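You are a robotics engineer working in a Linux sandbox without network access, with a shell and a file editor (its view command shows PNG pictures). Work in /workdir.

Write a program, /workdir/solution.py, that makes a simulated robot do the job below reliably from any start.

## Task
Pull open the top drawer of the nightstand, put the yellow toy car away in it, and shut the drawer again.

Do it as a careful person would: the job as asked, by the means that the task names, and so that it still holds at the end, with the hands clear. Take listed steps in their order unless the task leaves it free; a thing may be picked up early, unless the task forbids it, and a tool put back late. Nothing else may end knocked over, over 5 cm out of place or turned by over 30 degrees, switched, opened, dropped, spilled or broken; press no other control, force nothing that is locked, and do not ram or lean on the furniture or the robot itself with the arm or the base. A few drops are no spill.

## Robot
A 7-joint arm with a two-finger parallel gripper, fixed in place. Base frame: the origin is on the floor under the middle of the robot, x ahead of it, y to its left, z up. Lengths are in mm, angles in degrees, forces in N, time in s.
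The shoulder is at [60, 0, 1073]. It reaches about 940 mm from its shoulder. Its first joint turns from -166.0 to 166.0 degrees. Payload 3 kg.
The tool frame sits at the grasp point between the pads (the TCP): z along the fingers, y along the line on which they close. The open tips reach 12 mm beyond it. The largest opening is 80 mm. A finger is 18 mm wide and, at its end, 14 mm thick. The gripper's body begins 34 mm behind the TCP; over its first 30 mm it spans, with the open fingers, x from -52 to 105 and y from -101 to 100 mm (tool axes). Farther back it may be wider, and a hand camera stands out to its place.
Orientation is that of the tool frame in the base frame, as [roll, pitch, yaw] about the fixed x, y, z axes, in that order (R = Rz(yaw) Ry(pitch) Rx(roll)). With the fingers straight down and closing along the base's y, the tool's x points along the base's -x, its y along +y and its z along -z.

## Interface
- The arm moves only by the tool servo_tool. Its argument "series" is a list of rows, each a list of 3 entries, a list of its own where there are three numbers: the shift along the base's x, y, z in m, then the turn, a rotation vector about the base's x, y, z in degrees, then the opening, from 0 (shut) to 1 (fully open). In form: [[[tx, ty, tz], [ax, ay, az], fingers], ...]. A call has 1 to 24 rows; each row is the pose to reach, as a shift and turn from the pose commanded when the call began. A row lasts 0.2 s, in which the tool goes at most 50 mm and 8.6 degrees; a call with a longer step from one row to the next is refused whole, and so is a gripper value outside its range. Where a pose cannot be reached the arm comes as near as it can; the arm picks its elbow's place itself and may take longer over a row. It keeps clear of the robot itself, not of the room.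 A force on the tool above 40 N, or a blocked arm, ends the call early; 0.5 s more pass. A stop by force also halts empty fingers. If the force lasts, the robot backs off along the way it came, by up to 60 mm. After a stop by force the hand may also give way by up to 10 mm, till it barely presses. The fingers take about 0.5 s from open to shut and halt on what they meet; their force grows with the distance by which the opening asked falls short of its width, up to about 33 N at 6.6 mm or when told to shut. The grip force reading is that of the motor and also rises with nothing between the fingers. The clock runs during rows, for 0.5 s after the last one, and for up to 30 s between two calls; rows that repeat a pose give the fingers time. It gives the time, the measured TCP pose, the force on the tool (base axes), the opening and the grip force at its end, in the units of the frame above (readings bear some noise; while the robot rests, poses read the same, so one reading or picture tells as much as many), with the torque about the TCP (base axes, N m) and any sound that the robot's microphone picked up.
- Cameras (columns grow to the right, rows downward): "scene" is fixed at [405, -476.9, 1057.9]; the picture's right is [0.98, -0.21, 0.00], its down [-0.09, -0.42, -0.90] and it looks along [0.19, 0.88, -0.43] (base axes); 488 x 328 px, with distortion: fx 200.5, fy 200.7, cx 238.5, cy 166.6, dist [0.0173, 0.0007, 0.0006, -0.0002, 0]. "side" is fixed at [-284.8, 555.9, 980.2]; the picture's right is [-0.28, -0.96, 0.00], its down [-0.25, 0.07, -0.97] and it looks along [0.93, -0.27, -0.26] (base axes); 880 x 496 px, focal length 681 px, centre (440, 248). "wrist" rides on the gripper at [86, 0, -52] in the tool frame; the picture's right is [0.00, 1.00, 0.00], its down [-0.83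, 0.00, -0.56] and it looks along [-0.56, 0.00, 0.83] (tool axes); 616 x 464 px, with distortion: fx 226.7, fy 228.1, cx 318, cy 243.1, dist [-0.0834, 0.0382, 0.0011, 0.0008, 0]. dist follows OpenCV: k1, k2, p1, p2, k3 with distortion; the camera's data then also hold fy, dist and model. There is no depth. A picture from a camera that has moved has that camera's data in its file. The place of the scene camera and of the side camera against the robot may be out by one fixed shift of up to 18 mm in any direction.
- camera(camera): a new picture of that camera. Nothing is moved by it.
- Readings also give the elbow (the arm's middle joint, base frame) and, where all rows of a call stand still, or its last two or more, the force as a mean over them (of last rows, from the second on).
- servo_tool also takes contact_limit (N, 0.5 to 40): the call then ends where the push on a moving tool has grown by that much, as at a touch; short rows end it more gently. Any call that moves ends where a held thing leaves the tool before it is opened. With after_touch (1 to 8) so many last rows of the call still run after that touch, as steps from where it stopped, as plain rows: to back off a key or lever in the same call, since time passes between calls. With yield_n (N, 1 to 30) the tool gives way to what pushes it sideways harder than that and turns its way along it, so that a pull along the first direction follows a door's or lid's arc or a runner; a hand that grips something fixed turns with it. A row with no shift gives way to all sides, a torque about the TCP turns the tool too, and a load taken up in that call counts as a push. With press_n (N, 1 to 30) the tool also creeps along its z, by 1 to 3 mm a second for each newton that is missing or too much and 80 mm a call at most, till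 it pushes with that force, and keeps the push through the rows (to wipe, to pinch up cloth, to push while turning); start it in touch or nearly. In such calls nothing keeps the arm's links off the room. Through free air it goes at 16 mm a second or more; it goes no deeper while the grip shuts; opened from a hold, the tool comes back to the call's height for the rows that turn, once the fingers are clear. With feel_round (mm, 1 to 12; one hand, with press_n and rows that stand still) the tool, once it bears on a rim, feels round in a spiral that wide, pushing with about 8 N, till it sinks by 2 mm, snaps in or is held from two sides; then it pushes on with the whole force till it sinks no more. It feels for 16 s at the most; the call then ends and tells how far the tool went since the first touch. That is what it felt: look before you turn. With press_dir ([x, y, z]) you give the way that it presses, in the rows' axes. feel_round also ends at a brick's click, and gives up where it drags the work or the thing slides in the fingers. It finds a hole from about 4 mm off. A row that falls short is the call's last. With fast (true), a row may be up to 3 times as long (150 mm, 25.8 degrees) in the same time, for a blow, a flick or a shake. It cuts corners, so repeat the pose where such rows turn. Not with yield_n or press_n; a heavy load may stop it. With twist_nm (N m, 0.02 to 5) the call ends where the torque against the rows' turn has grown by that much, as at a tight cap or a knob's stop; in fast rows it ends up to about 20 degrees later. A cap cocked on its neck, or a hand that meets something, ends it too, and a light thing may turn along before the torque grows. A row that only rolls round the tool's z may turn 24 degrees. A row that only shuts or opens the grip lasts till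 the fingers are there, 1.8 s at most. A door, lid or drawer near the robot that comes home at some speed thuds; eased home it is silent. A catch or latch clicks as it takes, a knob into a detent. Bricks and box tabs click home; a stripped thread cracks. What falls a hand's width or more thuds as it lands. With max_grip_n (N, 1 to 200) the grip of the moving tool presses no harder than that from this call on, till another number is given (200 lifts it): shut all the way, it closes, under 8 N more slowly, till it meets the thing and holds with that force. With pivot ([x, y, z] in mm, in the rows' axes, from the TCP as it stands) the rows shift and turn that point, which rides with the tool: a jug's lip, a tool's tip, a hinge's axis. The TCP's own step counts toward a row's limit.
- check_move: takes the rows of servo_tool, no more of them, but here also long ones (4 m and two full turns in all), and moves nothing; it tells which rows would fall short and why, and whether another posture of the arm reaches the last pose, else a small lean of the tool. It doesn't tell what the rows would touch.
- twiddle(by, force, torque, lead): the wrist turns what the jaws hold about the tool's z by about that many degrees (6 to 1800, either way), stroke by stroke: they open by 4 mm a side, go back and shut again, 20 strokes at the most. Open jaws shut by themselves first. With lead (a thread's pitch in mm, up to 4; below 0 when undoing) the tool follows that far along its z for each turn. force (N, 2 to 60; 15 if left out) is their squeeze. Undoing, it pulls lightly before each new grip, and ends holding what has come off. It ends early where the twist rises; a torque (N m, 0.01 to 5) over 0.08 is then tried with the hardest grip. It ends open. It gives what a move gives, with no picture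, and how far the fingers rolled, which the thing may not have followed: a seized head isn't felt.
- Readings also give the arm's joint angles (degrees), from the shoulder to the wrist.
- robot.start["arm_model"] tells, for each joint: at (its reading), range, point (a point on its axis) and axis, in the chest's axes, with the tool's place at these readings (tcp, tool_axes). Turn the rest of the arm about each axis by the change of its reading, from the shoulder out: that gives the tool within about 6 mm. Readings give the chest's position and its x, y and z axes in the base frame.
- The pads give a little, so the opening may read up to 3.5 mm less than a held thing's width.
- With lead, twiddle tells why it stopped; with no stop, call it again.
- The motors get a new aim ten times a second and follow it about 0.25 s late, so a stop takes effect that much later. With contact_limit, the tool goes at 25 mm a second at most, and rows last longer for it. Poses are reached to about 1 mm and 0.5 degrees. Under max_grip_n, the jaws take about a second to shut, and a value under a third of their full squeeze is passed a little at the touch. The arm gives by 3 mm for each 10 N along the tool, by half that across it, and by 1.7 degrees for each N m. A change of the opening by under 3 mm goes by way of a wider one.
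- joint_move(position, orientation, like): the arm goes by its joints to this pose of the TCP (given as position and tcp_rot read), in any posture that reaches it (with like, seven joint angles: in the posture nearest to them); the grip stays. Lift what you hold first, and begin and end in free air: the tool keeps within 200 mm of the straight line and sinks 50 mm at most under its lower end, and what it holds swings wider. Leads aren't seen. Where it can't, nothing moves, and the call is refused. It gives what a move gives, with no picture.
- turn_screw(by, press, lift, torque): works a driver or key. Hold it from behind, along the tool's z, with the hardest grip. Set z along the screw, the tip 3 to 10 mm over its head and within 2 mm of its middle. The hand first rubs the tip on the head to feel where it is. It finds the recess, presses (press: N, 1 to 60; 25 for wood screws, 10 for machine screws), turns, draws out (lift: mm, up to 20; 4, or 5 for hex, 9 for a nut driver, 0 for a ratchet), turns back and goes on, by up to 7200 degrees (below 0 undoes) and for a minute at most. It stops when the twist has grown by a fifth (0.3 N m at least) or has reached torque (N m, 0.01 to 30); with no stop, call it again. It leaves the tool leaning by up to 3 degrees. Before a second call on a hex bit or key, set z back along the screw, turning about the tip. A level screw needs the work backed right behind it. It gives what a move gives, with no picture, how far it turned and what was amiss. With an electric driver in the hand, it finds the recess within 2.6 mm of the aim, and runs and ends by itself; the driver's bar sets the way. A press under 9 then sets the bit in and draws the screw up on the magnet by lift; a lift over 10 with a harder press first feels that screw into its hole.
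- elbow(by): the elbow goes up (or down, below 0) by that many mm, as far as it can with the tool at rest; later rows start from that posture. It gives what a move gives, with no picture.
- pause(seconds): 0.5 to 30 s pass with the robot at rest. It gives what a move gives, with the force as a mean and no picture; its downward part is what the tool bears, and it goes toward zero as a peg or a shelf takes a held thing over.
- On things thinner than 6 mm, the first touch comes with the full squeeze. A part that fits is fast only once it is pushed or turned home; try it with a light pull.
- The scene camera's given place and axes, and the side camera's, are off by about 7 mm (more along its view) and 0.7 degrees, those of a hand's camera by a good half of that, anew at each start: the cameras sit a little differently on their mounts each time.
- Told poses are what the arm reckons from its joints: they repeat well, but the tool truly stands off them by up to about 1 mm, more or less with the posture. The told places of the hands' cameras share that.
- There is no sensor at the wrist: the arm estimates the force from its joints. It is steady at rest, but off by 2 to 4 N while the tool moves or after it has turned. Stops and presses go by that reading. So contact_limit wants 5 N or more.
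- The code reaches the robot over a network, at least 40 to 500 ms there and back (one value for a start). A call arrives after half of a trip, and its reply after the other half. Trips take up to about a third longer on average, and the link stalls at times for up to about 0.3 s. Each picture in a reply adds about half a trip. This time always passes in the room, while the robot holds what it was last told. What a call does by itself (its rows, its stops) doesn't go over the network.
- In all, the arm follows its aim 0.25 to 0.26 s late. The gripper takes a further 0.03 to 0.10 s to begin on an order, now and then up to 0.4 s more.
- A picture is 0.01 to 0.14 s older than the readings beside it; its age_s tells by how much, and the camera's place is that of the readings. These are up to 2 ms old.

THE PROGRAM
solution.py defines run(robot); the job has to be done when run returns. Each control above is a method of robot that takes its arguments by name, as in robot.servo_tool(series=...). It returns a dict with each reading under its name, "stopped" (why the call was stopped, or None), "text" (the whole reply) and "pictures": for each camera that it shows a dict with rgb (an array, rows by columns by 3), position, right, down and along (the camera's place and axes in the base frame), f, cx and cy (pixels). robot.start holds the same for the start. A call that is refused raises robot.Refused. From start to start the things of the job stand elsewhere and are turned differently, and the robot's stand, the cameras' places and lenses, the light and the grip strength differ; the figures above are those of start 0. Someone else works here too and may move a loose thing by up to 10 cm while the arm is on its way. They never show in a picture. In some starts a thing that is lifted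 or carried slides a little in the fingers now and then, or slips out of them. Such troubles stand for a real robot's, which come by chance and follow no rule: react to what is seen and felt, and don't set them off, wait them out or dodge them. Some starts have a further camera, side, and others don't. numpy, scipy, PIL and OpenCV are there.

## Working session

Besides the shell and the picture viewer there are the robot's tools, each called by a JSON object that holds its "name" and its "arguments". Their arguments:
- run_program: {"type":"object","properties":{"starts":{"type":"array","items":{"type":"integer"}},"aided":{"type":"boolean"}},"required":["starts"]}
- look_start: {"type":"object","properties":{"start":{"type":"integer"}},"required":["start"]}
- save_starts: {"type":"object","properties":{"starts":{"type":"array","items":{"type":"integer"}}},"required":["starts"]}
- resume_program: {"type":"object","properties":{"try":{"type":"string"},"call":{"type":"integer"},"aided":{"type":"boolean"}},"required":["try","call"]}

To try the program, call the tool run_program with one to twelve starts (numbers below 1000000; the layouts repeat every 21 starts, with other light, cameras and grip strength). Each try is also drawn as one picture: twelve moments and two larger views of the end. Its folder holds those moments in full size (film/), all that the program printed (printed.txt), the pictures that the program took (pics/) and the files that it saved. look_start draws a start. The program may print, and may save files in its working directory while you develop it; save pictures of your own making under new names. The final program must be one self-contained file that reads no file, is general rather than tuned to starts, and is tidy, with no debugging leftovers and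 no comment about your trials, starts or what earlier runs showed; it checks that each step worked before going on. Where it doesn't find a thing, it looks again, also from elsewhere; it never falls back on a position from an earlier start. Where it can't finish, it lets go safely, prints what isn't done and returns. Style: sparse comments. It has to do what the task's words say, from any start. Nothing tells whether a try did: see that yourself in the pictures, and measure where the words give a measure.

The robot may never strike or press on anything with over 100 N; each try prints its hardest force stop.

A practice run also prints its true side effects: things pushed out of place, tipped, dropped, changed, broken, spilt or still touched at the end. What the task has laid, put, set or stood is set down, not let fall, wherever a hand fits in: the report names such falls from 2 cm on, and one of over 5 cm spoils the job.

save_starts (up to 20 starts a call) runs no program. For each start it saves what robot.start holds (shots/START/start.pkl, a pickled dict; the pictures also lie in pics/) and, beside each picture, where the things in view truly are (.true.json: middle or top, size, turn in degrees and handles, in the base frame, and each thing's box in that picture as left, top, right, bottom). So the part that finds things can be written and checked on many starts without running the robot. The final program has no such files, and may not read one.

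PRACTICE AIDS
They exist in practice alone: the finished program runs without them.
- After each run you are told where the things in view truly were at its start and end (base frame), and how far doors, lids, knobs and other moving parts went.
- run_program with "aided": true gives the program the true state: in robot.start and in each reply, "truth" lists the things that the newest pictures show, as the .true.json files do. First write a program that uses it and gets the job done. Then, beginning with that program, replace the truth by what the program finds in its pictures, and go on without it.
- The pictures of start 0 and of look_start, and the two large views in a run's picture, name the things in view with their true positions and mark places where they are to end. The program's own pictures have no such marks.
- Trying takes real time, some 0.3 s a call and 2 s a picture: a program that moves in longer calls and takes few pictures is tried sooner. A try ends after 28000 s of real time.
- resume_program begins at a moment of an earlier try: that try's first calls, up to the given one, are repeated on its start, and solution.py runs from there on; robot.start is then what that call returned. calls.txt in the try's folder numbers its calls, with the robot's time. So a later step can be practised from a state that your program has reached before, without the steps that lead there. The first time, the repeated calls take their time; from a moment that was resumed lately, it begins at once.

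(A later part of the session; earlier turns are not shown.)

{"name": "run_program", "arguments": {"starts": [168,189,190,191,192,193,194,195,196,197,198,199]}}

```text
start 168: the program ran to its end; ended at 201 s after 84 calls; force stops 0; side effects: car yellow was dropped, not set down; picture: runs/026_start168/film.png
truly, at the start (base frame, mm): top nightstand drawer middle [669.0, 628.0, 523.0], slid to -0.0 (shut 0.0, open 250.0); toy car middle [814.0, 414.0, 703.0], turned -114.0 degrees; front wheel middle [680.0, 576.0, 821.0], turned to -0.0 degrees (shut 0.0, open 360.0); front wheel middle [671.0, 525.0, 742.0], turned to 0.0 degrees (shut 0.0, open 360.0); toy car middle [677.0, 597.0, 826.0], turned -83.0 degrees; rear wheel middle [674.0, 618.0, 821.0], turned to -0.0 degrees (shut 0.0, open 360.0); toy car middle [691.0, 519.0, 747.0], turned 163.0 degrees; rear wheel middle [711.0, 513.0, 742.0], turned to 0.0 degrees (shut 0.0, open 360.0); baseball cap middle [560.0, 764.0, 799.0], turned -110.0 degrees; wooden lid middle [705.0, 659.0, 806.0], turned -20.0 degrees
truly, at the end (base frame, mm): top nightstand drawer middle [669.0, 628.0, 523.0], slid to -0.0 (shut 0.0, open 250.0); toy car middle [769.0, 561.0, 498.0], turned -48.0 degrees; front wheel middle [671.0, 525.0, 742.0], turned to 0.0 degrees (shut 0.0, open 360.0); toy car middle [691.0, 519.0, 747.0], turned 163.0 degrees; rear wheel middle [711.0, 513.0, 742.0], turned to 0.0 degrees (shut 0.0, open 360.0); rear wheel middle [755.0, 576.0, 492.0], turned to 147.4 degrees (shut 0.0, open 360.0); front wheel middle [783.0, 545.0, 492.0], turned to 888.5 degrees (shut 0.0, open 360.0); middle nightstand drawer middle [669.0, 628.0, 337.0], slid to 0.0 (shut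 0.0, open 250.0); big book middle [715.0, 628.0, 713.0], turned -20.0 degrees; front wheel middle [680.0, 576.0, 821.0], turned to -0.0 degrees (shut 0.0, open 360.0); toy car middle [677.0, 597.0, 826.0], turned -83.0 degrees; wooden box middle [705.0, 659.0, 768.0], turned -20.0 degrees; rear wheel middle [674.0, 618.0, 821.0], turned to -0.0 degrees (shut 0.0, open 360.0); wooden lid middle [705.0, 659.0, 806.0], turned -20.0 degrees; baseball cap middle [560.0, 764.0, 799.0], turned -110.0 degrees
truly, parts that move: top nightstand drawer slides from 0 (shut) to 250 (open) mm: -0 at the start, -0 to 244 on the way, -0 at the end; front wheel turns from 0 (shut) to 360 (open) degrees: -0 at the start, -0 to -0 on the way, -0 at the end; front wheel turns from 0 (shut) to 360 (open) degrees: 0 at the start, 0 to 0 on the way, 0 at the end; rear wheel turns from 0 (shut) to 360 (open) degrees: -0 at the start, -0 to -0 on the way, -0 at the end; rear wheel turns from 0 (shut) to 360 (open) degrees: 0 at the start, 0 to 0 on the way, 0 at the end; front wheel turns from 0 (shut) to 360 (open) degrees: 0 at the start, -5.5 to 0 on the way, -5.5 at the end; rear wheel turns from 0 (shut) to 360 (open) degrees: 0 at the start, -5.6 to 0 on the way, -5.6 at the end; middle nightstand drawer slides from 0 (shut) to 250 (open) mm: 0 at the start, 0 to 0 on the way, 0 at the end
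Looking for the car again: the held thing left the tool; the commanded pose is now the measured one.
Looking for the car again: the held thing left the tool; the commanded pose is now the measured one.
Not done: setting the car down. It slipped out of the fingers and fell into the drawer.

start 189: the program ran to its end; ended at 199 s after 83 calls; force stops 0; side effects: none; picture: runs/026_start189/film.png
truly, at the start (base frame, mm): top nightstand drawer middle [669.0, 628.0, 523.0], slid to -0.0 (shut 0.0, open 250.0); toy car middle [814.0, 414.0, 703.0], turned -114.0 degrees; front wheel middle [671.0, 525.0, 742.0], turned to 0.0 degrees (shut 0.0, open 360.0); front wheel middle [680.0, 576.0, 821.0], turned to -0.0 degrees (shut 0.0, open 360.0); toy car middle [691.0, 519.0, 747.0], turned 163.0 degrees; toy car middle [677.0, 597.0, 826.0], turned -83.0 degrees; rear wheel middle [674.0, 618.0, 821.0], turned to -0.0 degrees (shut 0.0, open 360.0); front wheel middle [805.0, 395.0, 697.0], turned to 0.0 degrees (shut 0.0, open 360.0); rear wheel middle [823.0, 433.0, 697.0], turned to 0.0 degrees (shut 0.0, open 360.0)
truly, at the end (base frame, mm): top nightstand drawer middle [669.0, 628.0, 523.0], slid to -0.0 (shut 0.0, open 250.0); toy car middle [665.0, 662.0, 498.0], turned -91.0 degrees; front wheel middle [671.0, 525.0, 742.0], turned to 0.0 degrees (shut 0.0, open 360.0); toy car middle [691.0, 519.0, 747.0], turned 163.0 degrees; middle nightstand drawer middle [669.0, 628.0, 337.0], slid to 0.0 (shut 0.0, open 250.0); big book middle [715.0, 628.0, 713.0], turned -20.0 degrees; front wheel middle [680.0, 576.0, 821.0], turned to -0.0 degrees (shut 0.0, open 360.0); toy car middle [677.0, 597.0, 826.0], turned -83.0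 degrees; wooden box middle [705.0, 659.0, 768.0], turned -20.0 degrees; rear wheel middle [674.0, 618.0, 821.0], turned to -0.0 degrees (shut 0.0, open 360.0); wooden lid middle [705.0, 659.0, 806.0], turned -20.0 degrees; baseball cap middle [560.0, 764.0, 799.0], turned -110.0 degrees
truly, parts that move: top nightstand drawer slides from 0 (shut) to 250 (open) mm: -0 at the start, -0 to 244.7 on the way, -0 at the end; front wheel turns from 0 (shut) to 360 (open) degrees: 0 at the start, 0 to 0 on the way, 0 at the end; front wheel turns from 0 (shut) to 360 (open) degrees: -0 at the start, -0 to -0 on the way, -0 at the end; rear wheel turns from 0 (shut) to 360 (open) degrees: -0 at the start, -0 to -0 on the way, -0 at the end; front wheel turns from 0 (shut) to 360 (open) degrees: 0 at the start, -7.9 to 0 on the way, -7.9 at the end; rear wheel turns from 0 (shut) to 360 (open) degrees: 0 at the start, 0 to 0 on the way, 0 at the end; rear wheel turns from 0 (shut) to 360 (open) degrees: -0 at the start, -0 to 317.7 on the way, -0 at the end; rear wheel turns from 0 (shut) to 360 (open) degrees: 0 at the start, 0 to 0 on the way, 0 at the end

start 190: the program ran to its end; ended at 165 s after 75 calls; force stops 0; side effects: none; picture: runs/026_start190/film.png
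truly, at the start (base frame, mm): top nightstand drawer middle [867.0, 71.0, 523.0], slid to -0.0 (shut 0.0, open 250.0); toy car middle [866.0, -180.0, 703.0], turned 146.0 degrees
truly, at the end (base frame, mm): top nightstand drawer middle [867.0, 71.0, 523.0], slid to 0.1 (shut 0.0, open 250.0); toy car middle [885.0, 104.0, 498.0], turned -137.0 degrees; front wheel middle [796.0, -3.0, 742.0], turned to 0.0 degrees (shut 0.0, open 360.0); toy car middle [806.0, -22.0, 747.0], turned 118.0 degrees; middle nightstand drawer middle [867.0, 71.0, 337.0], slid to 0.0 (shut 0.0, open 250.0); big book middle [899.0, 38.0, 713.0], turned -65.0 degrees; front wheel middle [838.0, 27.0, 821.0], turned to -0.0 degrees (shut 0.0, open 360.0); toy car middle [851.0, 43.0, 826.0], turned -128.0 degrees; wooden box middle [914.0, 68.0, 768.0], turned -65.0 degrees; rear wheel middle [864.0, 60.0, 821.0], turned to -0.0 degrees (shut 0.0, open 360.0); wooden lid middle [914.0, 68.0, 806.0], turned -65.0 degrees; baseball cap middle [886.0, 244.0, 799.0], turned -155.0 degrees
truly, parts that move: top nightstand drawer slides from 0 (shut) to 250 (open) mm: -0 at the start, -0 to 244.4 on the way, 0.1 at the end; front wheel turns from 0 (shut) to 360 (open) degrees: -0 at the start, -0 to -0 on the way, -0 at the end; rear wheel turns from 0 (shut) to 360 (open) degrees: -0 at the start, -23.6 to -0 on the way, -0 at the end; front wheel turns from 0 (shut) to 360 (open) degrees: 0 at the start, 0 to 0 on the way, 0 at the end; rear wheel turns from 0 (shut) to 360 (open) degrees: 0 at the start, 0 to 0 on the way, 0 at the end; rear wheel turns from 0 (shut) to 360 (open) degrees: -0 at the start, -0 to -0 on the way, -0 at the end; front wheel turns from 0 (shut) to 360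 (open) degrees: 0 at the start, 0 to 0 on the way, 0 at the end; middle nightstand drawer slides from 0 (shut) to 250 (open) mm: 0 at the start, 0 to 0 on the way, 0 at the end

start 191: the program ran to its end; ended at 151 s after 75 calls; force stops 0; side effects: none; picture: runs/026_start191/film.png
truly, at the start (base frame, mm): top nightstand drawer middle [917.0, 21.0, 523.0], slid to -0.0 (shut 0.0, open 250.0); toy car middle [800.0, -222.0, 703.0], turned -161.0 degrees; star cushion middle [339.0, -655.0, 755.0]; front wheel middle [780.0, -229.0, 697.0], turned to 0.0 degrees (shut 0.0, open 360.0)
truly, at the end (base frame, mm): top nightstand drawer middle [917.0, 21.0, 523.0], slid to -0.0 (shut 0.0, open 250.0); toy car middle [938.0, 51.0, 498.0], turned -136.0 degrees; front wheel middle [922.0, 36.0, 492.0], turned to 17.0 degrees (shut 0.0, open 360.0); front wheel middle [846.0, -53.0, 742.0], turned to 0.0 degrees (shut 0.0, open 360.0); toy car middle [856.0, -72.0, 747.0], turned 118.0 degrees; rear wheel middle [953.0, 65.0, 492.0], turned to -22.8 degrees (shut 0.0, open 360.0); rear wheel middle [866.0, -90.0, 742.0], turned to 0.0 degrees (shut 0.0, open 360.0); middle nightstand drawer middle [917.0, 21.0, 337.0], slid to 0.0 (shut 0.0, open 250.0); big book middle [949.0, -12.0, 713.0], turned -65.0 degrees; front wheel middle [888.0, -23.0, 821.0], turned to -0.0 degrees (shut 0.0, open 360.0); toy car middle [901.0, -7.0, 826.0], turned -128.0 degrees; wooden box middle [964.0, 17.0, 768.0], turned -65.0 degrees; rear wheel middle [914.0, 10.0, 821.0], turned to -0.0 degrees (shut 0.0, open 360.0); wooden lid middle [964.0, 17.0, 806.0], turned -65.0 degrees; baseball cap middle [936.0, 194.0, 799.0], turned -155.0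 degrees
truly, parts that move: top nightstand drawer slides from 0 (shut) to 250 (open) mm: -0 at the start, -0 to 243.7 on the way, -0 at the end; front wheel turns from 0 (shut) to 360 (open) degrees: 0 at the start, 0 to 11.9 on the way, 11.9 at the end; front wheel turns from 0 (shut) to 360 (open) degrees: -0 at the start, -0 to -0 on the way, -0 at the end; front wheel turns from 0 (shut) to 360 (open) degrees: 0 at the start, 0 to 0 on the way, 0 at the end; rear wheel turns from 0 (shut) to 360 (open) degrees: -0 at the start, -0 to -0 on the way, -0 at the end; rear wheel turns from 0 (shut) to 360 (open) degrees: 0 at the start, 0 to 0 on the way, 0 at the end; front wheel turns from 0 (shut) to 360 (open) degrees: 0 at the start, 0 to 0 on the way, 0 at the end; rear wheel turns from 0 (shut) to 360 (open) degrees: 0 at the start, 0 to 0 on the way, 0 at the end

start 192: the program ran to its end; ended at 154 s after 68 calls; force stops 0; side effects: none; picture: runs/026_start192/film.png
truly, at the start (base frame, mm): top nightstand drawer middle [669.0, 698.0, 523.0], slid to -0.0 (shut 0.0, open 250.0); toy car middle [795.0, 456.0, 703.0], turned -149.0 degrees; front wheel middle [680.0, 647.0, 821.0], turned to -0.0 degrees (shut 0.0, open 360.0); front wheel middle [671.0, 596.0, 742.0], turned to 0.0 degrees (shut 0.0, open 360.0); toy car middle [691.0, 590.0, 747.0], turned 163.0 degrees; toy car middle [677.0, 668.0, 826.0], turned -83.0 degrees; rear wheel middle [711.0, 584.0, 742.0], turned to 0.0 degrees (shut 0.0, open 360.0); rear wheel middle [674.0, 688.0, 821.0], turned to -0.0 degrees (shut 0.0, open 360.0)
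truly, at the end (base frame, mm): top nightstand drawer middle [669.0, 698.0, 523.0], slid to -0.0 (shut 0.0, open 250.0); toy car middle [647.0, 742.0, 498.0], turned -100.0 degrees; front wheel middle [671.0, 596.0, 742.0], turned to 0.0 degrees (shut 0.0, open 360.0); front wheel middle [643.0, 722.0, 492.0], turned to 108.9 degrees (shut 0.0, open 360.0); toy car middle [691.0, 590.0, 747.0], turned 163.0 degrees; rear wheel middle [711.0, 584.0, 742.0], turned to 0.0 degrees (shut 0.0, open 360.0); rear wheel middle [650.0, 763.0, 492.0], turned to -20.5 degrees (shut 0.0, open 360.0); big book middle [715.0, 699.0, 713.0], turned -20.0 degrees; middle nightstand drawer middle [669.0, 698.0, 337.0], slid to 0.0 (shut 0.0, open 250.0); front wheel middle [680.0, 647.0, 821.0], turned to -0.0 degrees (shut 0.0, open 360.0); toy car middle [677.0, 668.0, 826.0], turned -83.0 degrees; rear wheel middle [674.0, 688.0, 821.0], turned to -0.0 degrees (shut 0.0, open 360.0); wooden box middle [705.0, 730.0, 768.0], turned -20.0 degrees; wooden lid middle [705.0, 730.0, 806.0], turned -20.0 degrees; baseball cap middle [560.0, 835.0, 799.0], turned -110.0 degrees
truly, parts that move: top nightstand drawer slides from 0 (shut) to 250 (open) mm: -0 at the start, -0 to 243.4 on the way, -0 at the end; front wheel turns from 0 (shut) to 360 (open) degrees: -0 at the start, -0 to -0 on the way, -0 at the end; front wheel turns from 0 (shut) to 360 (open) degrees: 0 at the start, 0 to 0 on the way, 0 at the end; rear wheel turns from 0 (shut) to 360 (open) degrees: 0 at the start, 0 to 0 on the way, 0 at the end; rear wheel turns from 0 (shut) to 360 (open) degrees: -0 at the start, -0 to -0 on the way, -0 at the end; front wheel turns from 0 (shut) to 360 (open) degrees: 0 at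 the start, 0 to 0 on the way, 0 at the end; rear wheel turns from 0 (shut) to 360 (open) degrees: 0 at the start, 0 to 0 on the way, 0 at the end; middle nightstand drawer slides from 0 (shut) to 250 (open) mm: 0 at the start, 0 to 0 on the way, 0 at the end

start 193: the program ran to its end; ended at 217 s after 100 calls; force stops 0; side effects: none; picture: runs/026_start193/film.png
truly, at the start (base frame, mm): top nightstand drawer middle [867.0, 71.0, 523.0], slid to -0.0 (shut 0.0, open 250.0); toy car middle [872.0, -177.0, 703.0], turned 24.0 degrees; front wheel middle [838.0, 27.0, 821.0], turned to -0.0 degrees (shut 0.0, open 360.0); front wheel middle [796.0, -3.0, 742.0], turned to 0.0 degrees (shut 0.0, open 360.0); toy car middle [851.0, 43.0, 826.0], turned -128.0 degrees
truly, at the end (base frame, mm): top nightstand drawer middle [867.0, 71.0, 523.0], slid to -0.0 (shut 0.0, open 250.0); toy car middle [897.0, 19.0, 498.0], turned -41.0 degrees; front wheel middle [796.0, -3.0, 742.0], turned to 0.0 degrees (shut 0.0, open 360.0); toy car middle [806.0, -22.0, 747.0], turned 118.0 degrees; middle nightstand drawer middle [867.0, 71.0, 337.0], slid to 0.0 (shut 0.0, open 250.0); big book middle [899.0, 38.0, 713.0], turned -65.0 degrees; front wheel middle [838.0, 27.0, 821.0], turned to -0.0 degrees (shut 0.0, open 360.0); toy car middle [851.0, 43.0, 826.0], turned -128.0 degrees; wooden box middle [914.0, 67.0, 768.0], turned -65.0 degrees; rear wheel middle [864.0, 60.0, 821.0], turned to -0.0 degrees (shut 0.0, open 360.0); wooden lid middle [914.0, 67.0, 806.0], turned -65.0 degrees; baseball cap middle [886.0, 244.0, 799.0], turned -155.0 degrees
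truly, parts that move: top nightstand drawer slides from 0 (shut) to 250 (open) mm: -0 at the start, -0 to 245.2 on the way, -0 at the end; front wheel turns from 0 (shut) to 360 (open) degrees: -0 at the start, -0 to -0 on the way, -0 at the end; front wheel turns from 0 (shut) to 360 (open) degrees: 0 at the start, 0 to 0 on the way, 0 at the end; rear wheel turns from 0 (shut) to 360 (open) degrees: -0 at the start, -0 to -0 on the way, -0 at the end; rear wheel turns from 0 (shut) to 360 (open) degrees: 0 at the start, 0 to 0 on the way, 0 at the end; rear wheel turns from 0 (shut) to 360 (open) degrees: -0 at the start, -45.4 to -0 on the way, -0 at the end; rear wheel turns from 0 (shut) to 360 (open) degrees: 0 at the start, -0.6 to 0 on the way, -0.6 at the end; middle nightstand drawer slides from 0 (shut) to 250 (open) mm: 0 at the start, 0 to 0 on the way, 0 at the end
Looking for the car again: the held thing left the tool; the commanded pose is now the measured one.

start 194: the program ran to its end; ended at 160 s after 75 calls; force stops 0; side effects: none; picture: runs/026_start194/film.png
truly, at the start (base frame, mm): top nightstand drawer middle [592.0, -633.0, 523.0], slid to -0.0 (shut 0.0, open 250.0); toy car middle [349.0, -743.0, 703.0], turned -145.0 degrees
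truly, at the end (base frame, mm): top nightstand drawer middle [592.0, -633.0, 523.0], slid to 0.1 (shut 0.0, open 250.0); toy car middle [589.0, -671.0, 498.0], turned -89.0 degrees; rear wheel middle [589.0, -650.0, 492.0], turned to -41.6 degrees (shut 0.0, open 360.0); front wheel middle [490.0, -636.0, 742.0], turned to 0.0 degrees (shut 0.0, open 360.0); toy car middle [484.0, -656.0, 747.0], turned 73.0 degrees; middle nightstand drawer middle [592.0, -633.0, 337.0], slid to 0.0 (shut 0.0, open 250.0); big book middle [592.0, -679.0, 713.0], turned -110.0 degrees; front wheel middle [541.0, -644.0, 821.0], turned to -0.0 degrees (shut 0.0, open 360.0); toy car middle [562.0, -642.0, 826.0], turned -173.0 degrees; wooden box middle [624.0, -670.0, 768.0], turned -110.0 degrees; rear wheel middle [582.0, -639.0, 821.0], turned to -0.0 degrees (shut 0.0, open 360.0); wooden lid middle [624.0, -670.0, 806.0], turned -110.0 degrees; baseball cap middle [728.0, -525.0, 799.0], turned 160.0 degrees
truly, parts that move: top nightstand drawer slides from 0 (shut) to 250 (open) mm: -0 at the start, -0 to 244.6 on the way, 0.1 at the end; front wheel turns from 0 (shut) to 360 (open) degrees: -0 at the start, -0 to -0 on the way, -0 at the end; rear wheel turns from 0 (shut) to 360 (open) degrees: -0 at the start, -41.6 to -0 on the way, -41.6 at the end; front wheel turns from 0 (shut) to 360 (open) degrees: 0 at the start, 0 to 0 on the way, 0 at the end; rear wheel turns from 0 (shut) to 360 (open) degrees: -0 at the start, -0 to -0 on the way, -0 at the end; rear wheel turns from 0 (shut) to 360 (open) degrees: 0 at the start, 0 to 0 on the way, 0 at the end; front wheel turns from 0 (shut) to 360 (open) degrees: 0 at the start, 0 to 0 on the way, 0 at the end; rear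 wheel turns from 0 (shut) to 360 (open) degrees: 0 at the start, 0 to 0 on the way, 0 at the end

start 195: the program ran to its end; ended at 158 s after 74 calls; force stops 0; side effects: none; picture: runs/026_start195/film.png
truly, at the start (base frame, mm): top nightstand drawer middle [775.0, 451.0, 523.0], slid to -0.0 (shut 0.0, open 250.0); toy car middle [880.0, 205.0, 703.0], turned -132.0 degrees; front wheel middle [785.0, 400.0, 821.0], turned to -0.0 degrees (shut 0.0, open 360.0); toy car middle [783.0, 420.0, 826.0], turned -83.0 degrees; rear wheel middle [780.0, 441.0, 821.0], turned to -0.0 degrees (shut 0.0, open 360.0); front wheel middle [777.0, 349.0, 742.0], turned to 0.0 degrees (shut 0.0, open 360.0); baseball cap middle [666.0, 587.0, 799.0], turned -110.0 degrees; toy car middle [797.0, 343.0, 747.0], turned 163.0 degrees
truly, at the end (base frame, mm): top nightstand drawer middle [775.0, 451.0, 523.0], slid to -0.0 (shut 0.0, open 250.0); toy car middle [833.0, 425.0, 498.0], turned -176.0 degrees; front wheel middle [812.0, 424.0, 492.0], turned to 38.0 degrees (shut 0.0, open 360.0); front wheel middle [777.0, 349.0, 742.0], turned to 0.0 degrees (shut 0.0, open 360.0); toy car middle [797.0, 343.0, 747.0], turned 163.0 degrees; rear wheel middle [817.0, 337.0, 742.0], turned to 0.0 degrees (shut 0.0, open 360.0); rear wheel middle [854.0, 426.0, 492.0], turned to -22.2 degrees (shut 0.0, open 360.0); middle nightstand drawer middle [774.0, 451.0, 337.0], slid to 0.0 (shut 0.0, open 250.0); big book middle [821.0, 451.0, 713.0], turned -20.0 degrees; front wheel middle [785.0, 400.0, 821.0], turned to -0.0 degrees (shut 0.0, open 360.0); toy car middle [783.0, 420.0, 826.0], turned -83.0 degrees; wooden box middle [811.0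, 483.0, 768.0], turned -20.0 degrees; rear wheel middle [780.0, 441.0, 821.0], turned to -0.0 degrees (shut 0.0, open 360.0); wooden lid middle [811.0, 483.0, 806.0], turned -20.0 degrees; baseball cap middle [666.0, 587.0, 799.0], turned -110.0 degrees
truly, parts that move: top nightstand drawer slides from 0 (shut) to 250 (open) mm: -0 at the start, -0 to 244.3 on the way, -0 at the end; front wheel turns from 0 (shut) to 360 (open) degrees: -0 at the start, -0 to -0 on the way, -0 at the end; rear wheel turns from 0 (shut) to 360 (open) degrees: -0 at the start, -24.7 to -0 on the way, -24.7 at the end; front wheel turns from 0 (shut) to 360 (open) degrees: 0 at the start, 0 to 0 on the way, 0 at the end; front wheel turns from 0 (shut) to 360 (open) degrees: -0 at the start, -0 to 35.7 on the way, 35.7 at the end; rear wheel turns from 0 (shut) to 360 (open) degrees: -0 at the start, -0 to -0 on the way, -0 at the end; rear wheel turns from 0 (shut) to 360 (open) degrees: 0 at the start, 0 to 0 on the way, 0 at the end; front wheel turns from 0 (shut) to 360 (open) degrees: 0 at the start, 0 to 0.8 on the way, 0.8 at the end

start 196: the program ran to its end; ended at 265 s after 100 calls; force stops 0; side effects: none; picture: runs/026_start196/film.png
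truly, at the start (base frame, mm): top nightstand drawer middle [867.0, -29.0, 523.0], slid to -0.0 (shut 0.0, open 250.0); toy car middle [863.0, -272.0, 703.0], turned -107.0 degrees; star cushion middle [289.0, -705.0, 755.0]
truly, at the end (base frame, mm): top nightstand drawer middle [867.0, -29.0, 523.0], slid to -0.0 (shut 0.0, open 250.0); toy car middle [890.0, -48.0, 498.0], turned -44.0 degrees; rear wheel middle [875.0, -34.0, 492.0], turned to 177.5 degrees (shut 0.0, open 360.0); front wheel middle [796.0, -103.0, 742.0], turned to 0.0 degrees (shut 0.0, open 360.0); toy car middle [806.0, -122.0, 747.0], turned 118.0 degrees; rear wheel middle [816.0, -140.0, 742.0], turned to 0.0 degrees (shut 0.0, open 360.0); front wheel middle [905.0, -63.0, 492.0], turned to 211.6 degrees (shut 0.0, open 360.0); middle nightstand drawer middle [867.0, -29.0, 337.0], slid to 0.0 (shut 0.0, open 250.0); big book middle [899.0, -62.0, 713.0], turned -65.0 degrees; front wheel middle [838.0, -73.0, 821.0], turned to -0.0 degrees (shut 0.0, open 360.0); toy car middle [851.0, -57.0, 826.0], turned -128.0 degrees; wooden box middle [914.0, -33.0, 768.0], turned -65.0 degrees; rear wheel middle [864.0, -40.0, 821.0], turned to -0.0 degrees (shut 0.0, open 360.0); wooden lid middle [914.0, -33.0, 806.0], turned -65.0 degrees; baseball cap middle [886.0, 144.0, 799.0], turned -155.0 degrees
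truly, parts that move: top nightstand drawer slides from 0 (shut) to 250 (open) mm: -0 at the start, -0 to 243.7 on the way, -0 at the end; front wheel turns from 0 (shut) to 360 (open) degrees: -0 at the start, -0 to -0 on the way, -0 at the end; rear wheel turns from 0 (shut) to 360 (open) degrees: -0 at the start, -0 to 178.7 on the way, 178.7 at the end; front wheel turns from 0 (shut) to 360 (open) degrees: 0 at the start, 0 to 0 on the way, 0 at the end; rear wheel turns from 0 (shut) to 360 (open) degrees: -0 at the start, -0 to -0 on the way, -0 at the end; rear wheel turns from 0 (shut) to 360 (open) degrees: 0 at the start, 0 to 0 on the way, 0 at the end; rear wheel turns from 0 (shut) to 360 (open) degrees: 0 at the start, 0 to 0 on the way, 0 at the end; front wheel turns from 0 (shut) to 360 (open) degrees: 0 at the start, 0 to 0 on the way, 0 at the end

start 197: the program ran to its end; ended at 154 s after 75 calls; force stops 0; side effects: none; picture: runs/026_start197/film.png
truly, at the start (base frame, mm): top nightstand drawer middle [917.0, 21.0, 523.0], slid to -0.0 (shut 0.0, open 250.0); toy car middle [811.0, -226.0, 703.0], turned -113.0 degrees; front wheel middle [846.0, -53.0, 742.0], turned to 0.0 degrees (shut 0.0, open 360.0); toy car middle [901.0, -7.0, 826.0], turned -128.0 degrees; toy car middle [856.0, -72.0, 747.0], turned 118.0 degrees; rear wheel middle [866.0, -90.0, 742.0], turned to 0.0 degrees (shut 0.0, open 360.0); baseball cap middle [936.0, 194.0, 799.0], turned -155.0 degrees; wooden lid middle [964.0, 17.0, 806.0], turned -65.0 degrees
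truly, at the end (base frame, mm): top nightstand drawer middle [917.0, 21.0, 523.0], slid to 0.1 (shut 0.0, open 250.0); toy car middle [936.0, 6.0, 498.0], turned 133.0 degrees; front wheel middle [922.0, 21.0, 492.0], turned to -381.0 degrees (shut 0.0, open 360.0); front wheel middle [846.0, -53.0, 742.0], turned to 0.0 degrees (shut 0.0, open 360.0); toy car middle [856.0, -72.0, 747.0], turned 118.0 degrees; rear wheel middle [950.0, -9.0, 492.0], turned to -447.0 degrees (shut 0.0, open 360.0); rear wheel middle [866.0, -90.0, 742.0], turned to 0.0 degrees (shut 0.0, open 360.0); middle nightstand drawer middle [917.0, 21.0, 337.0], slid to 0.0 (shut 0.0, open 250.0); big book middle [949.0, -12.0, 713.0], turned -65.0 degrees; toy car middle [901.0, -7.0, 826.0], turned -128.0 degrees; wooden box middle [964.0, 17.0, 768.0], turned -65.0 degrees; wooden lid middle [964.0, 17.0, 806.0], turned -65.0 degrees; baseball cap middle [936.0, 194.0, 799.0], turned -155.0 degrees
truly, parts that move: top nightstand drawer slides from 0 (shut) to 250 (open) mm: -0 at the start, -0 to 244.9 on the way, 0.1 at the end; front wheel turns from 0 (shut) to 360 (open) degrees: 0 at the start, -385.2 to 0 on the way, -385.2 at the end; rear wheel turns from 0 (shut) to 360 (open) degrees: 0 at the start, -451.2 to 0 on the way, -450.9 at the end; front wheel turns from 0 (shut) to 360 (open) degrees: -0 at the start, -0 to -0 on the way, -0 at the end; front wheel turns from 0 (shut) to 360 (open) degrees: 0 at the start, 0 to 0 on the way, 0 at the end; rear wheel turns from 0 (shut) to 360 (open) degrees: 0 at the start, 0 to 0 on the way, 0 at the end; rear wheel turns from 0 (shut) to 360 (open) degrees: 0 at the start, 0 to 0 on the way, 0 at the end; front wheel turns from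 0 (shut) to 360 (open) degrees: 0 at the start, 0 to 0 on the way, 0 at the end

start 198: the program ran to its end; ended at 192 s after 87 calls; force stops 0; side effects: none; picture: runs/026_start198/film.png
truly, at the start (base frame, mm): top nightstand drawer middle [775.0, 239.0, 523.0], slid to -0.0 (shut 0.0, open 250.0); toy car middle [933.0, 72.0, 703.0], turned 57.0 degrees; baseball cap middle [666.0, 375.0, 799.0], turned -110.0 degrees; rear wheel middle [780.0, 229.0, 821.0], turned to -0.0 degrees (shut 0.0, open 360.0); toy car middle [783.0, 208.0, 826.0], turned -83.0 degrees; front wheel middle [786.0, 187.0, 821.0], turned to -0.0 degrees (shut 0.0, open 360.0); cage pendant middle [778.0, 312.0, 1248.0], turned -45.0 degrees
truly, at the end (base frame, mm): top nightstand drawer middle [775.0, 239.0, 523.0], slid to -0.0 (shut 0.0, open 250.0); toy car middle [805.0, 243.0, 498.0], turned 1.0 degrees; rear wheel middle [784.0, 243.0, 492.0], turned to -549.2 degrees (shut 0.0, open 360.0); front wheel middle [777.0, 137.0, 742.0], turned to 0.0 degrees (shut 0.0, open 360.0); toy car middle [797.0, 131.0, 747.0], turned 163.0 degrees; rear wheel middle [817.0, 125.0, 742.0], turned to 0.0 degrees (shut 0.0, open 360.0); middle nightstand drawer middle [775.0, 239.0, 337.0], slid to 0.0 (shut 0.0, open 250.0); big book middle [821.0, 239.0, 713.0], turned -20.0 degrees; front wheel middle [786.0, 187.0, 821.0], turned to -0.0 degrees (shut 0.0, open 360.0); toy car middle [783.0, 208.0, 826.0], turned -83.0 degrees; wooden box middle [811.0, 270.0, 768.0], turned -20.0 degrees; rear wheel middle [780.0, 229.0, 821.0], turned to -0.0 degrees (shut 0.0, open 360.0); wooden lid middle [811.0, 270.0, 806.0], turned -20.0 degrees; baseball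 cap middle [666.0, 375.0, 799.0], turned -110.0 degrees
truly, parts that move: top nightstand drawer slides from 0 (shut) to 250 (open) mm: -0 at the start, -0 to 243.8 on the way, -0 at the end; rear wheel turns from 0 (shut) to 360 (open) degrees: -0 at the start, -550.2 to -0 on the way, -549.8 at the end; front wheel turns from 0 (shut) to 360 (open) degrees: -0 at the start, -492.7 to -0 on the way, -492.7 at the end; front wheel turns from 0 (shut) to 360 (open) degrees: -0 at the start, -0 to -0 on the way, -0 at the end; rear wheel turns from 0 (shut) to 360 (open) degrees: -0 at the start, -0 to -0 on the way, -0 at the end; front wheel turns from 0 (shut) to 360 (open) degrees: 0 at the start, 0 to 0 on the way, 0 at the end; rear wheel turns from 0 (shut) to 360 (open) degrees: 0 at the start, 0 to 0 on the way, 0 at the end; rear wheel turns from 0 (shut) to 360 (open) degrees: 0 at the start, -0.6 to 6 on the way, 6 at the end

start 199: the program ran to its end; ended at 152 s after 73 calls; force stops 0; side effects: none; picture: runs/026_start199/film.png
truly, at the start (base frame, mm): top nightstand drawer middle [867.0, 21.0, 523.0], slid to -0.0 (shut 0.0, open 250.0); toy car middle [804.0, -221.0, 703.0], turned 117.0 degrees; front wheel middle [796.0, -53.0, 742.0], turned to 0.0 degrees (shut 0.0, open 360.0); front wheel middle [794.0, -202.0, 697.0], turned to 0.0 degrees (shut 0.0, open 360.0); toy car middle [806.0, -72.0, 747.0], turned 118.0 degrees; rear wheel middle [816.0, -90.0, 742.0], turned to 0.0 degrees (shut 0.0, open 360.0); front wheel middle [838.0, -23.0, 821.0], turned to -0.0 degrees (shut 0.0, open 360.0)
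truly, at the end (base frame, mm): top nightstand drawer middle [867.0, 21.0, 523.0], slid to -0.0 (shut 0.0, open 250.0); toy car middle [885.0, 34.0, 498.0], turned -136.0 degrees; front wheel middle [870.0, 20.0, 492.0], turned to 32.6 degrees (shut 0.0, open 360.0); front wheel middle [796.0, -53.0, 742.0], turned to 0.0 degrees (shut 0.0, open 360.0); toy car middle [806.0, -72.0, 747.0], turned 118.0 degrees; middle nightstand drawer middle [867.0, 21.0, 337.0], slid to 0.0 (shut 0.0, open 250.0); big book middle [899.0, -12.0, 713.0], turned -65.0 degrees; front wheel middle [838.0, -23.0, 821.0], turned to -0.0 degrees (shut 0.0, open 360.0); toy car middle [851.0, -7.0, 826.0], turned -128.0 degrees; wooden box middle [914.0, 18.0, 768.0], turned -65.0 degrees; rear wheel middle [864.0, 10.0, 821.0], turned to -0.0 degrees (shut 0.0, open 360.0); wooden lid middle [914.0, 18.0, 806.0], turned -65.0 degrees; baseball cap middle [886.0, 194.0, 799.0], turned -155.0 degrees
truly, parts that move: top nightstand drawer slides from 0 (shut) to 250 (open) mm: -0 at the start, -0 to 244.7 on the way, -0 at the end; front wheel turns from 0 (shut) to 360 (open) degrees: 0 at the start, 0 to 0 on the way, 0 at the end; front wheel turns from 0 (shut) to 360 (open) degrees: 0 at the start, 0 to 0 on the way, 0 at the end; rear wheel turns from 0 (shut) to 360 (open) degrees: 0 at the start, -7 to 0 on the way, -0 at the end; front wheel turns from 0 (shut) to 360 (open) degrees: -0 at the start, -0 to -0 on the way, -0 at the end; rear wheel turns from 0 (shut) to 360 (open) degrees: 0 at the start, 0 to 0 on the way, 0 at the end; rear wheel turns from 0 (shut) to 360 (open) degrees: -0 at the start, -0 to -0 on the way, -0 at the end; rear wheel turns from 0 (shut) to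 360 (open) degrees: 0 at the start, 0 to 0 on the way, 0 at the end
```

View /workdir/runs/026_start193/film.png

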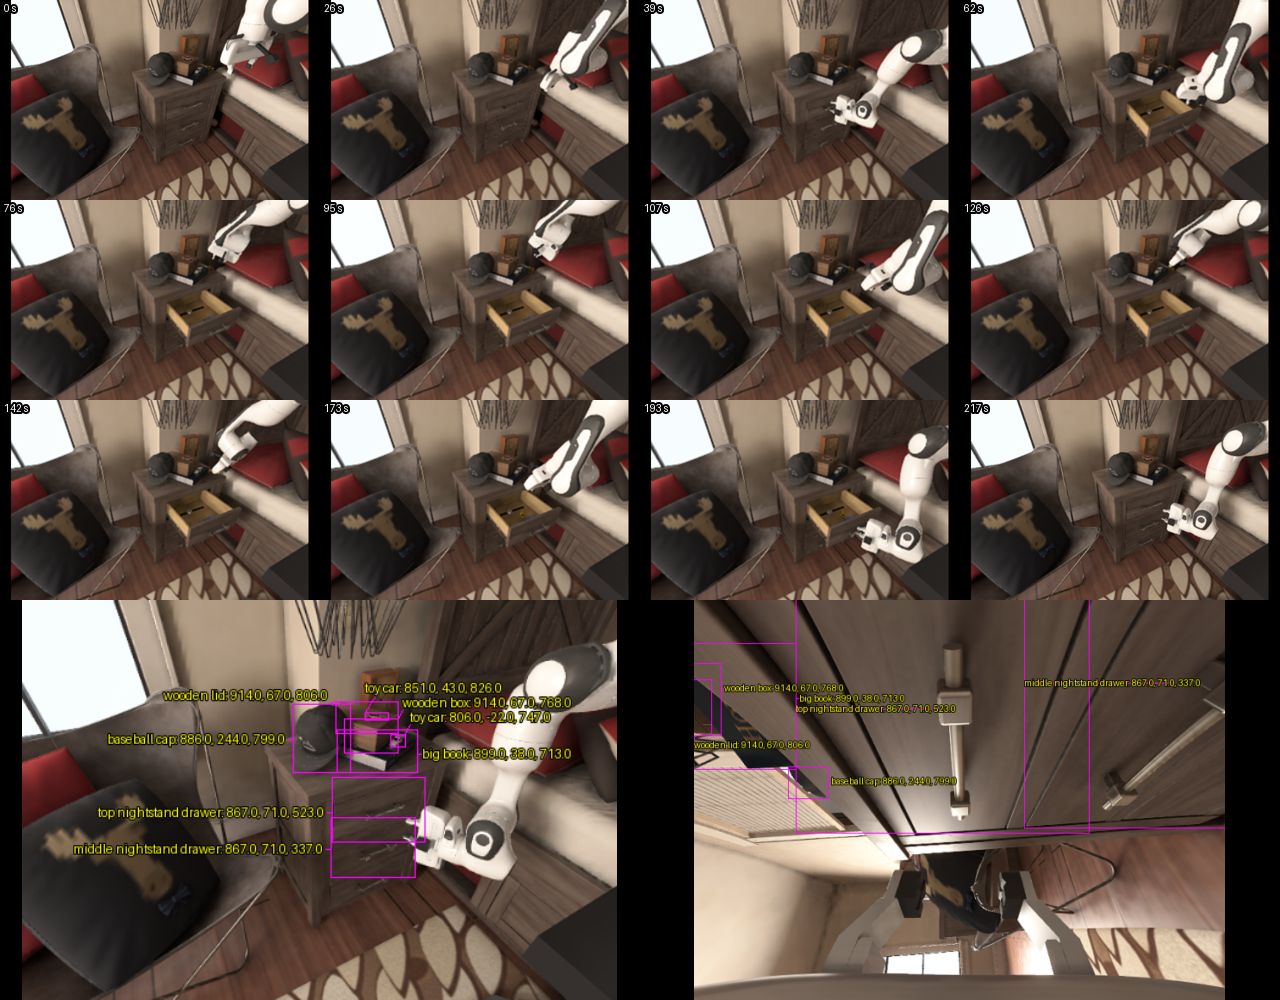

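```bash
cd /workdir; md5sum solution.py; cat src/[a-f]_*.py | md5sum; grep -nE "open\(|pickle|truth|Spy|imwrite|imread|print\(|^import|^from" solution.py; grep -n "#" solution.py
```

```text
909b6c3cdd78e1aaa164eb4b1b8044e0  solution.py
909b6c3cdd78e1aaa164eb4b1b8044e0  -
6:from collections import namedtuple
8:import cv2
9:import numpy as np
10:from scipy import ndimage
11:from scipy.optimize import least_squares
12:from scipy.spatial.transform import Rotation
932:                print(f"Looking for the car again: {trouble}.")
939:                    print("Not done: setting the car down. It slipped out of the fingers and fell into the drawer.")
963:            print(f"Gave up: {trouble}.")
968:        return print("Not done: opening the drawer, putting the car in it and shutting it.")
970:        print("Not done: putting the car in the drawer.")
972:        print("Not done: shutting the drawer.")
24:FINGER_ROW = 295  # the hand fills the wrist picture below this row
63:# ---------------------------------------------------------------- room and clearances
78:KEEP_OUT = {  # the nightstand and its surroundings, in its frame
164:# back along the forearm from the wrist, sideways along the sixth axis, radius
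168:# ---------------------------------------------------------------- arm
301:            # the same way for the tool, with the elbow left to the robot
331:# ---------------------------------------------------------------- cameras
362:# ---------------------------------------------------------------- finding the nightstand
402:        score *= SEARCH_U - eye_u > 80 + 0.25 * np.abs(SEARCH_V[:, None] - eye_v)  # not seen edge-on
500:# ---------------------------------------------------------------- finding the car and room for it
568:# ---------------------------------------------------------------- the job
572:REACH_SEEDS = ((15, 0, -200), (-15, 30, -175), (0, 0, -140), (-15, -20, -90), (0, 0, 95))  # joints 3, 5 and 7
573:PRESS_SPOTS = ((0, 10), (20, 3), (30, 0))  # roof, axle and end, along and above the car's middle
702:            # back to a known state: the open fingertips push the drawer in
```

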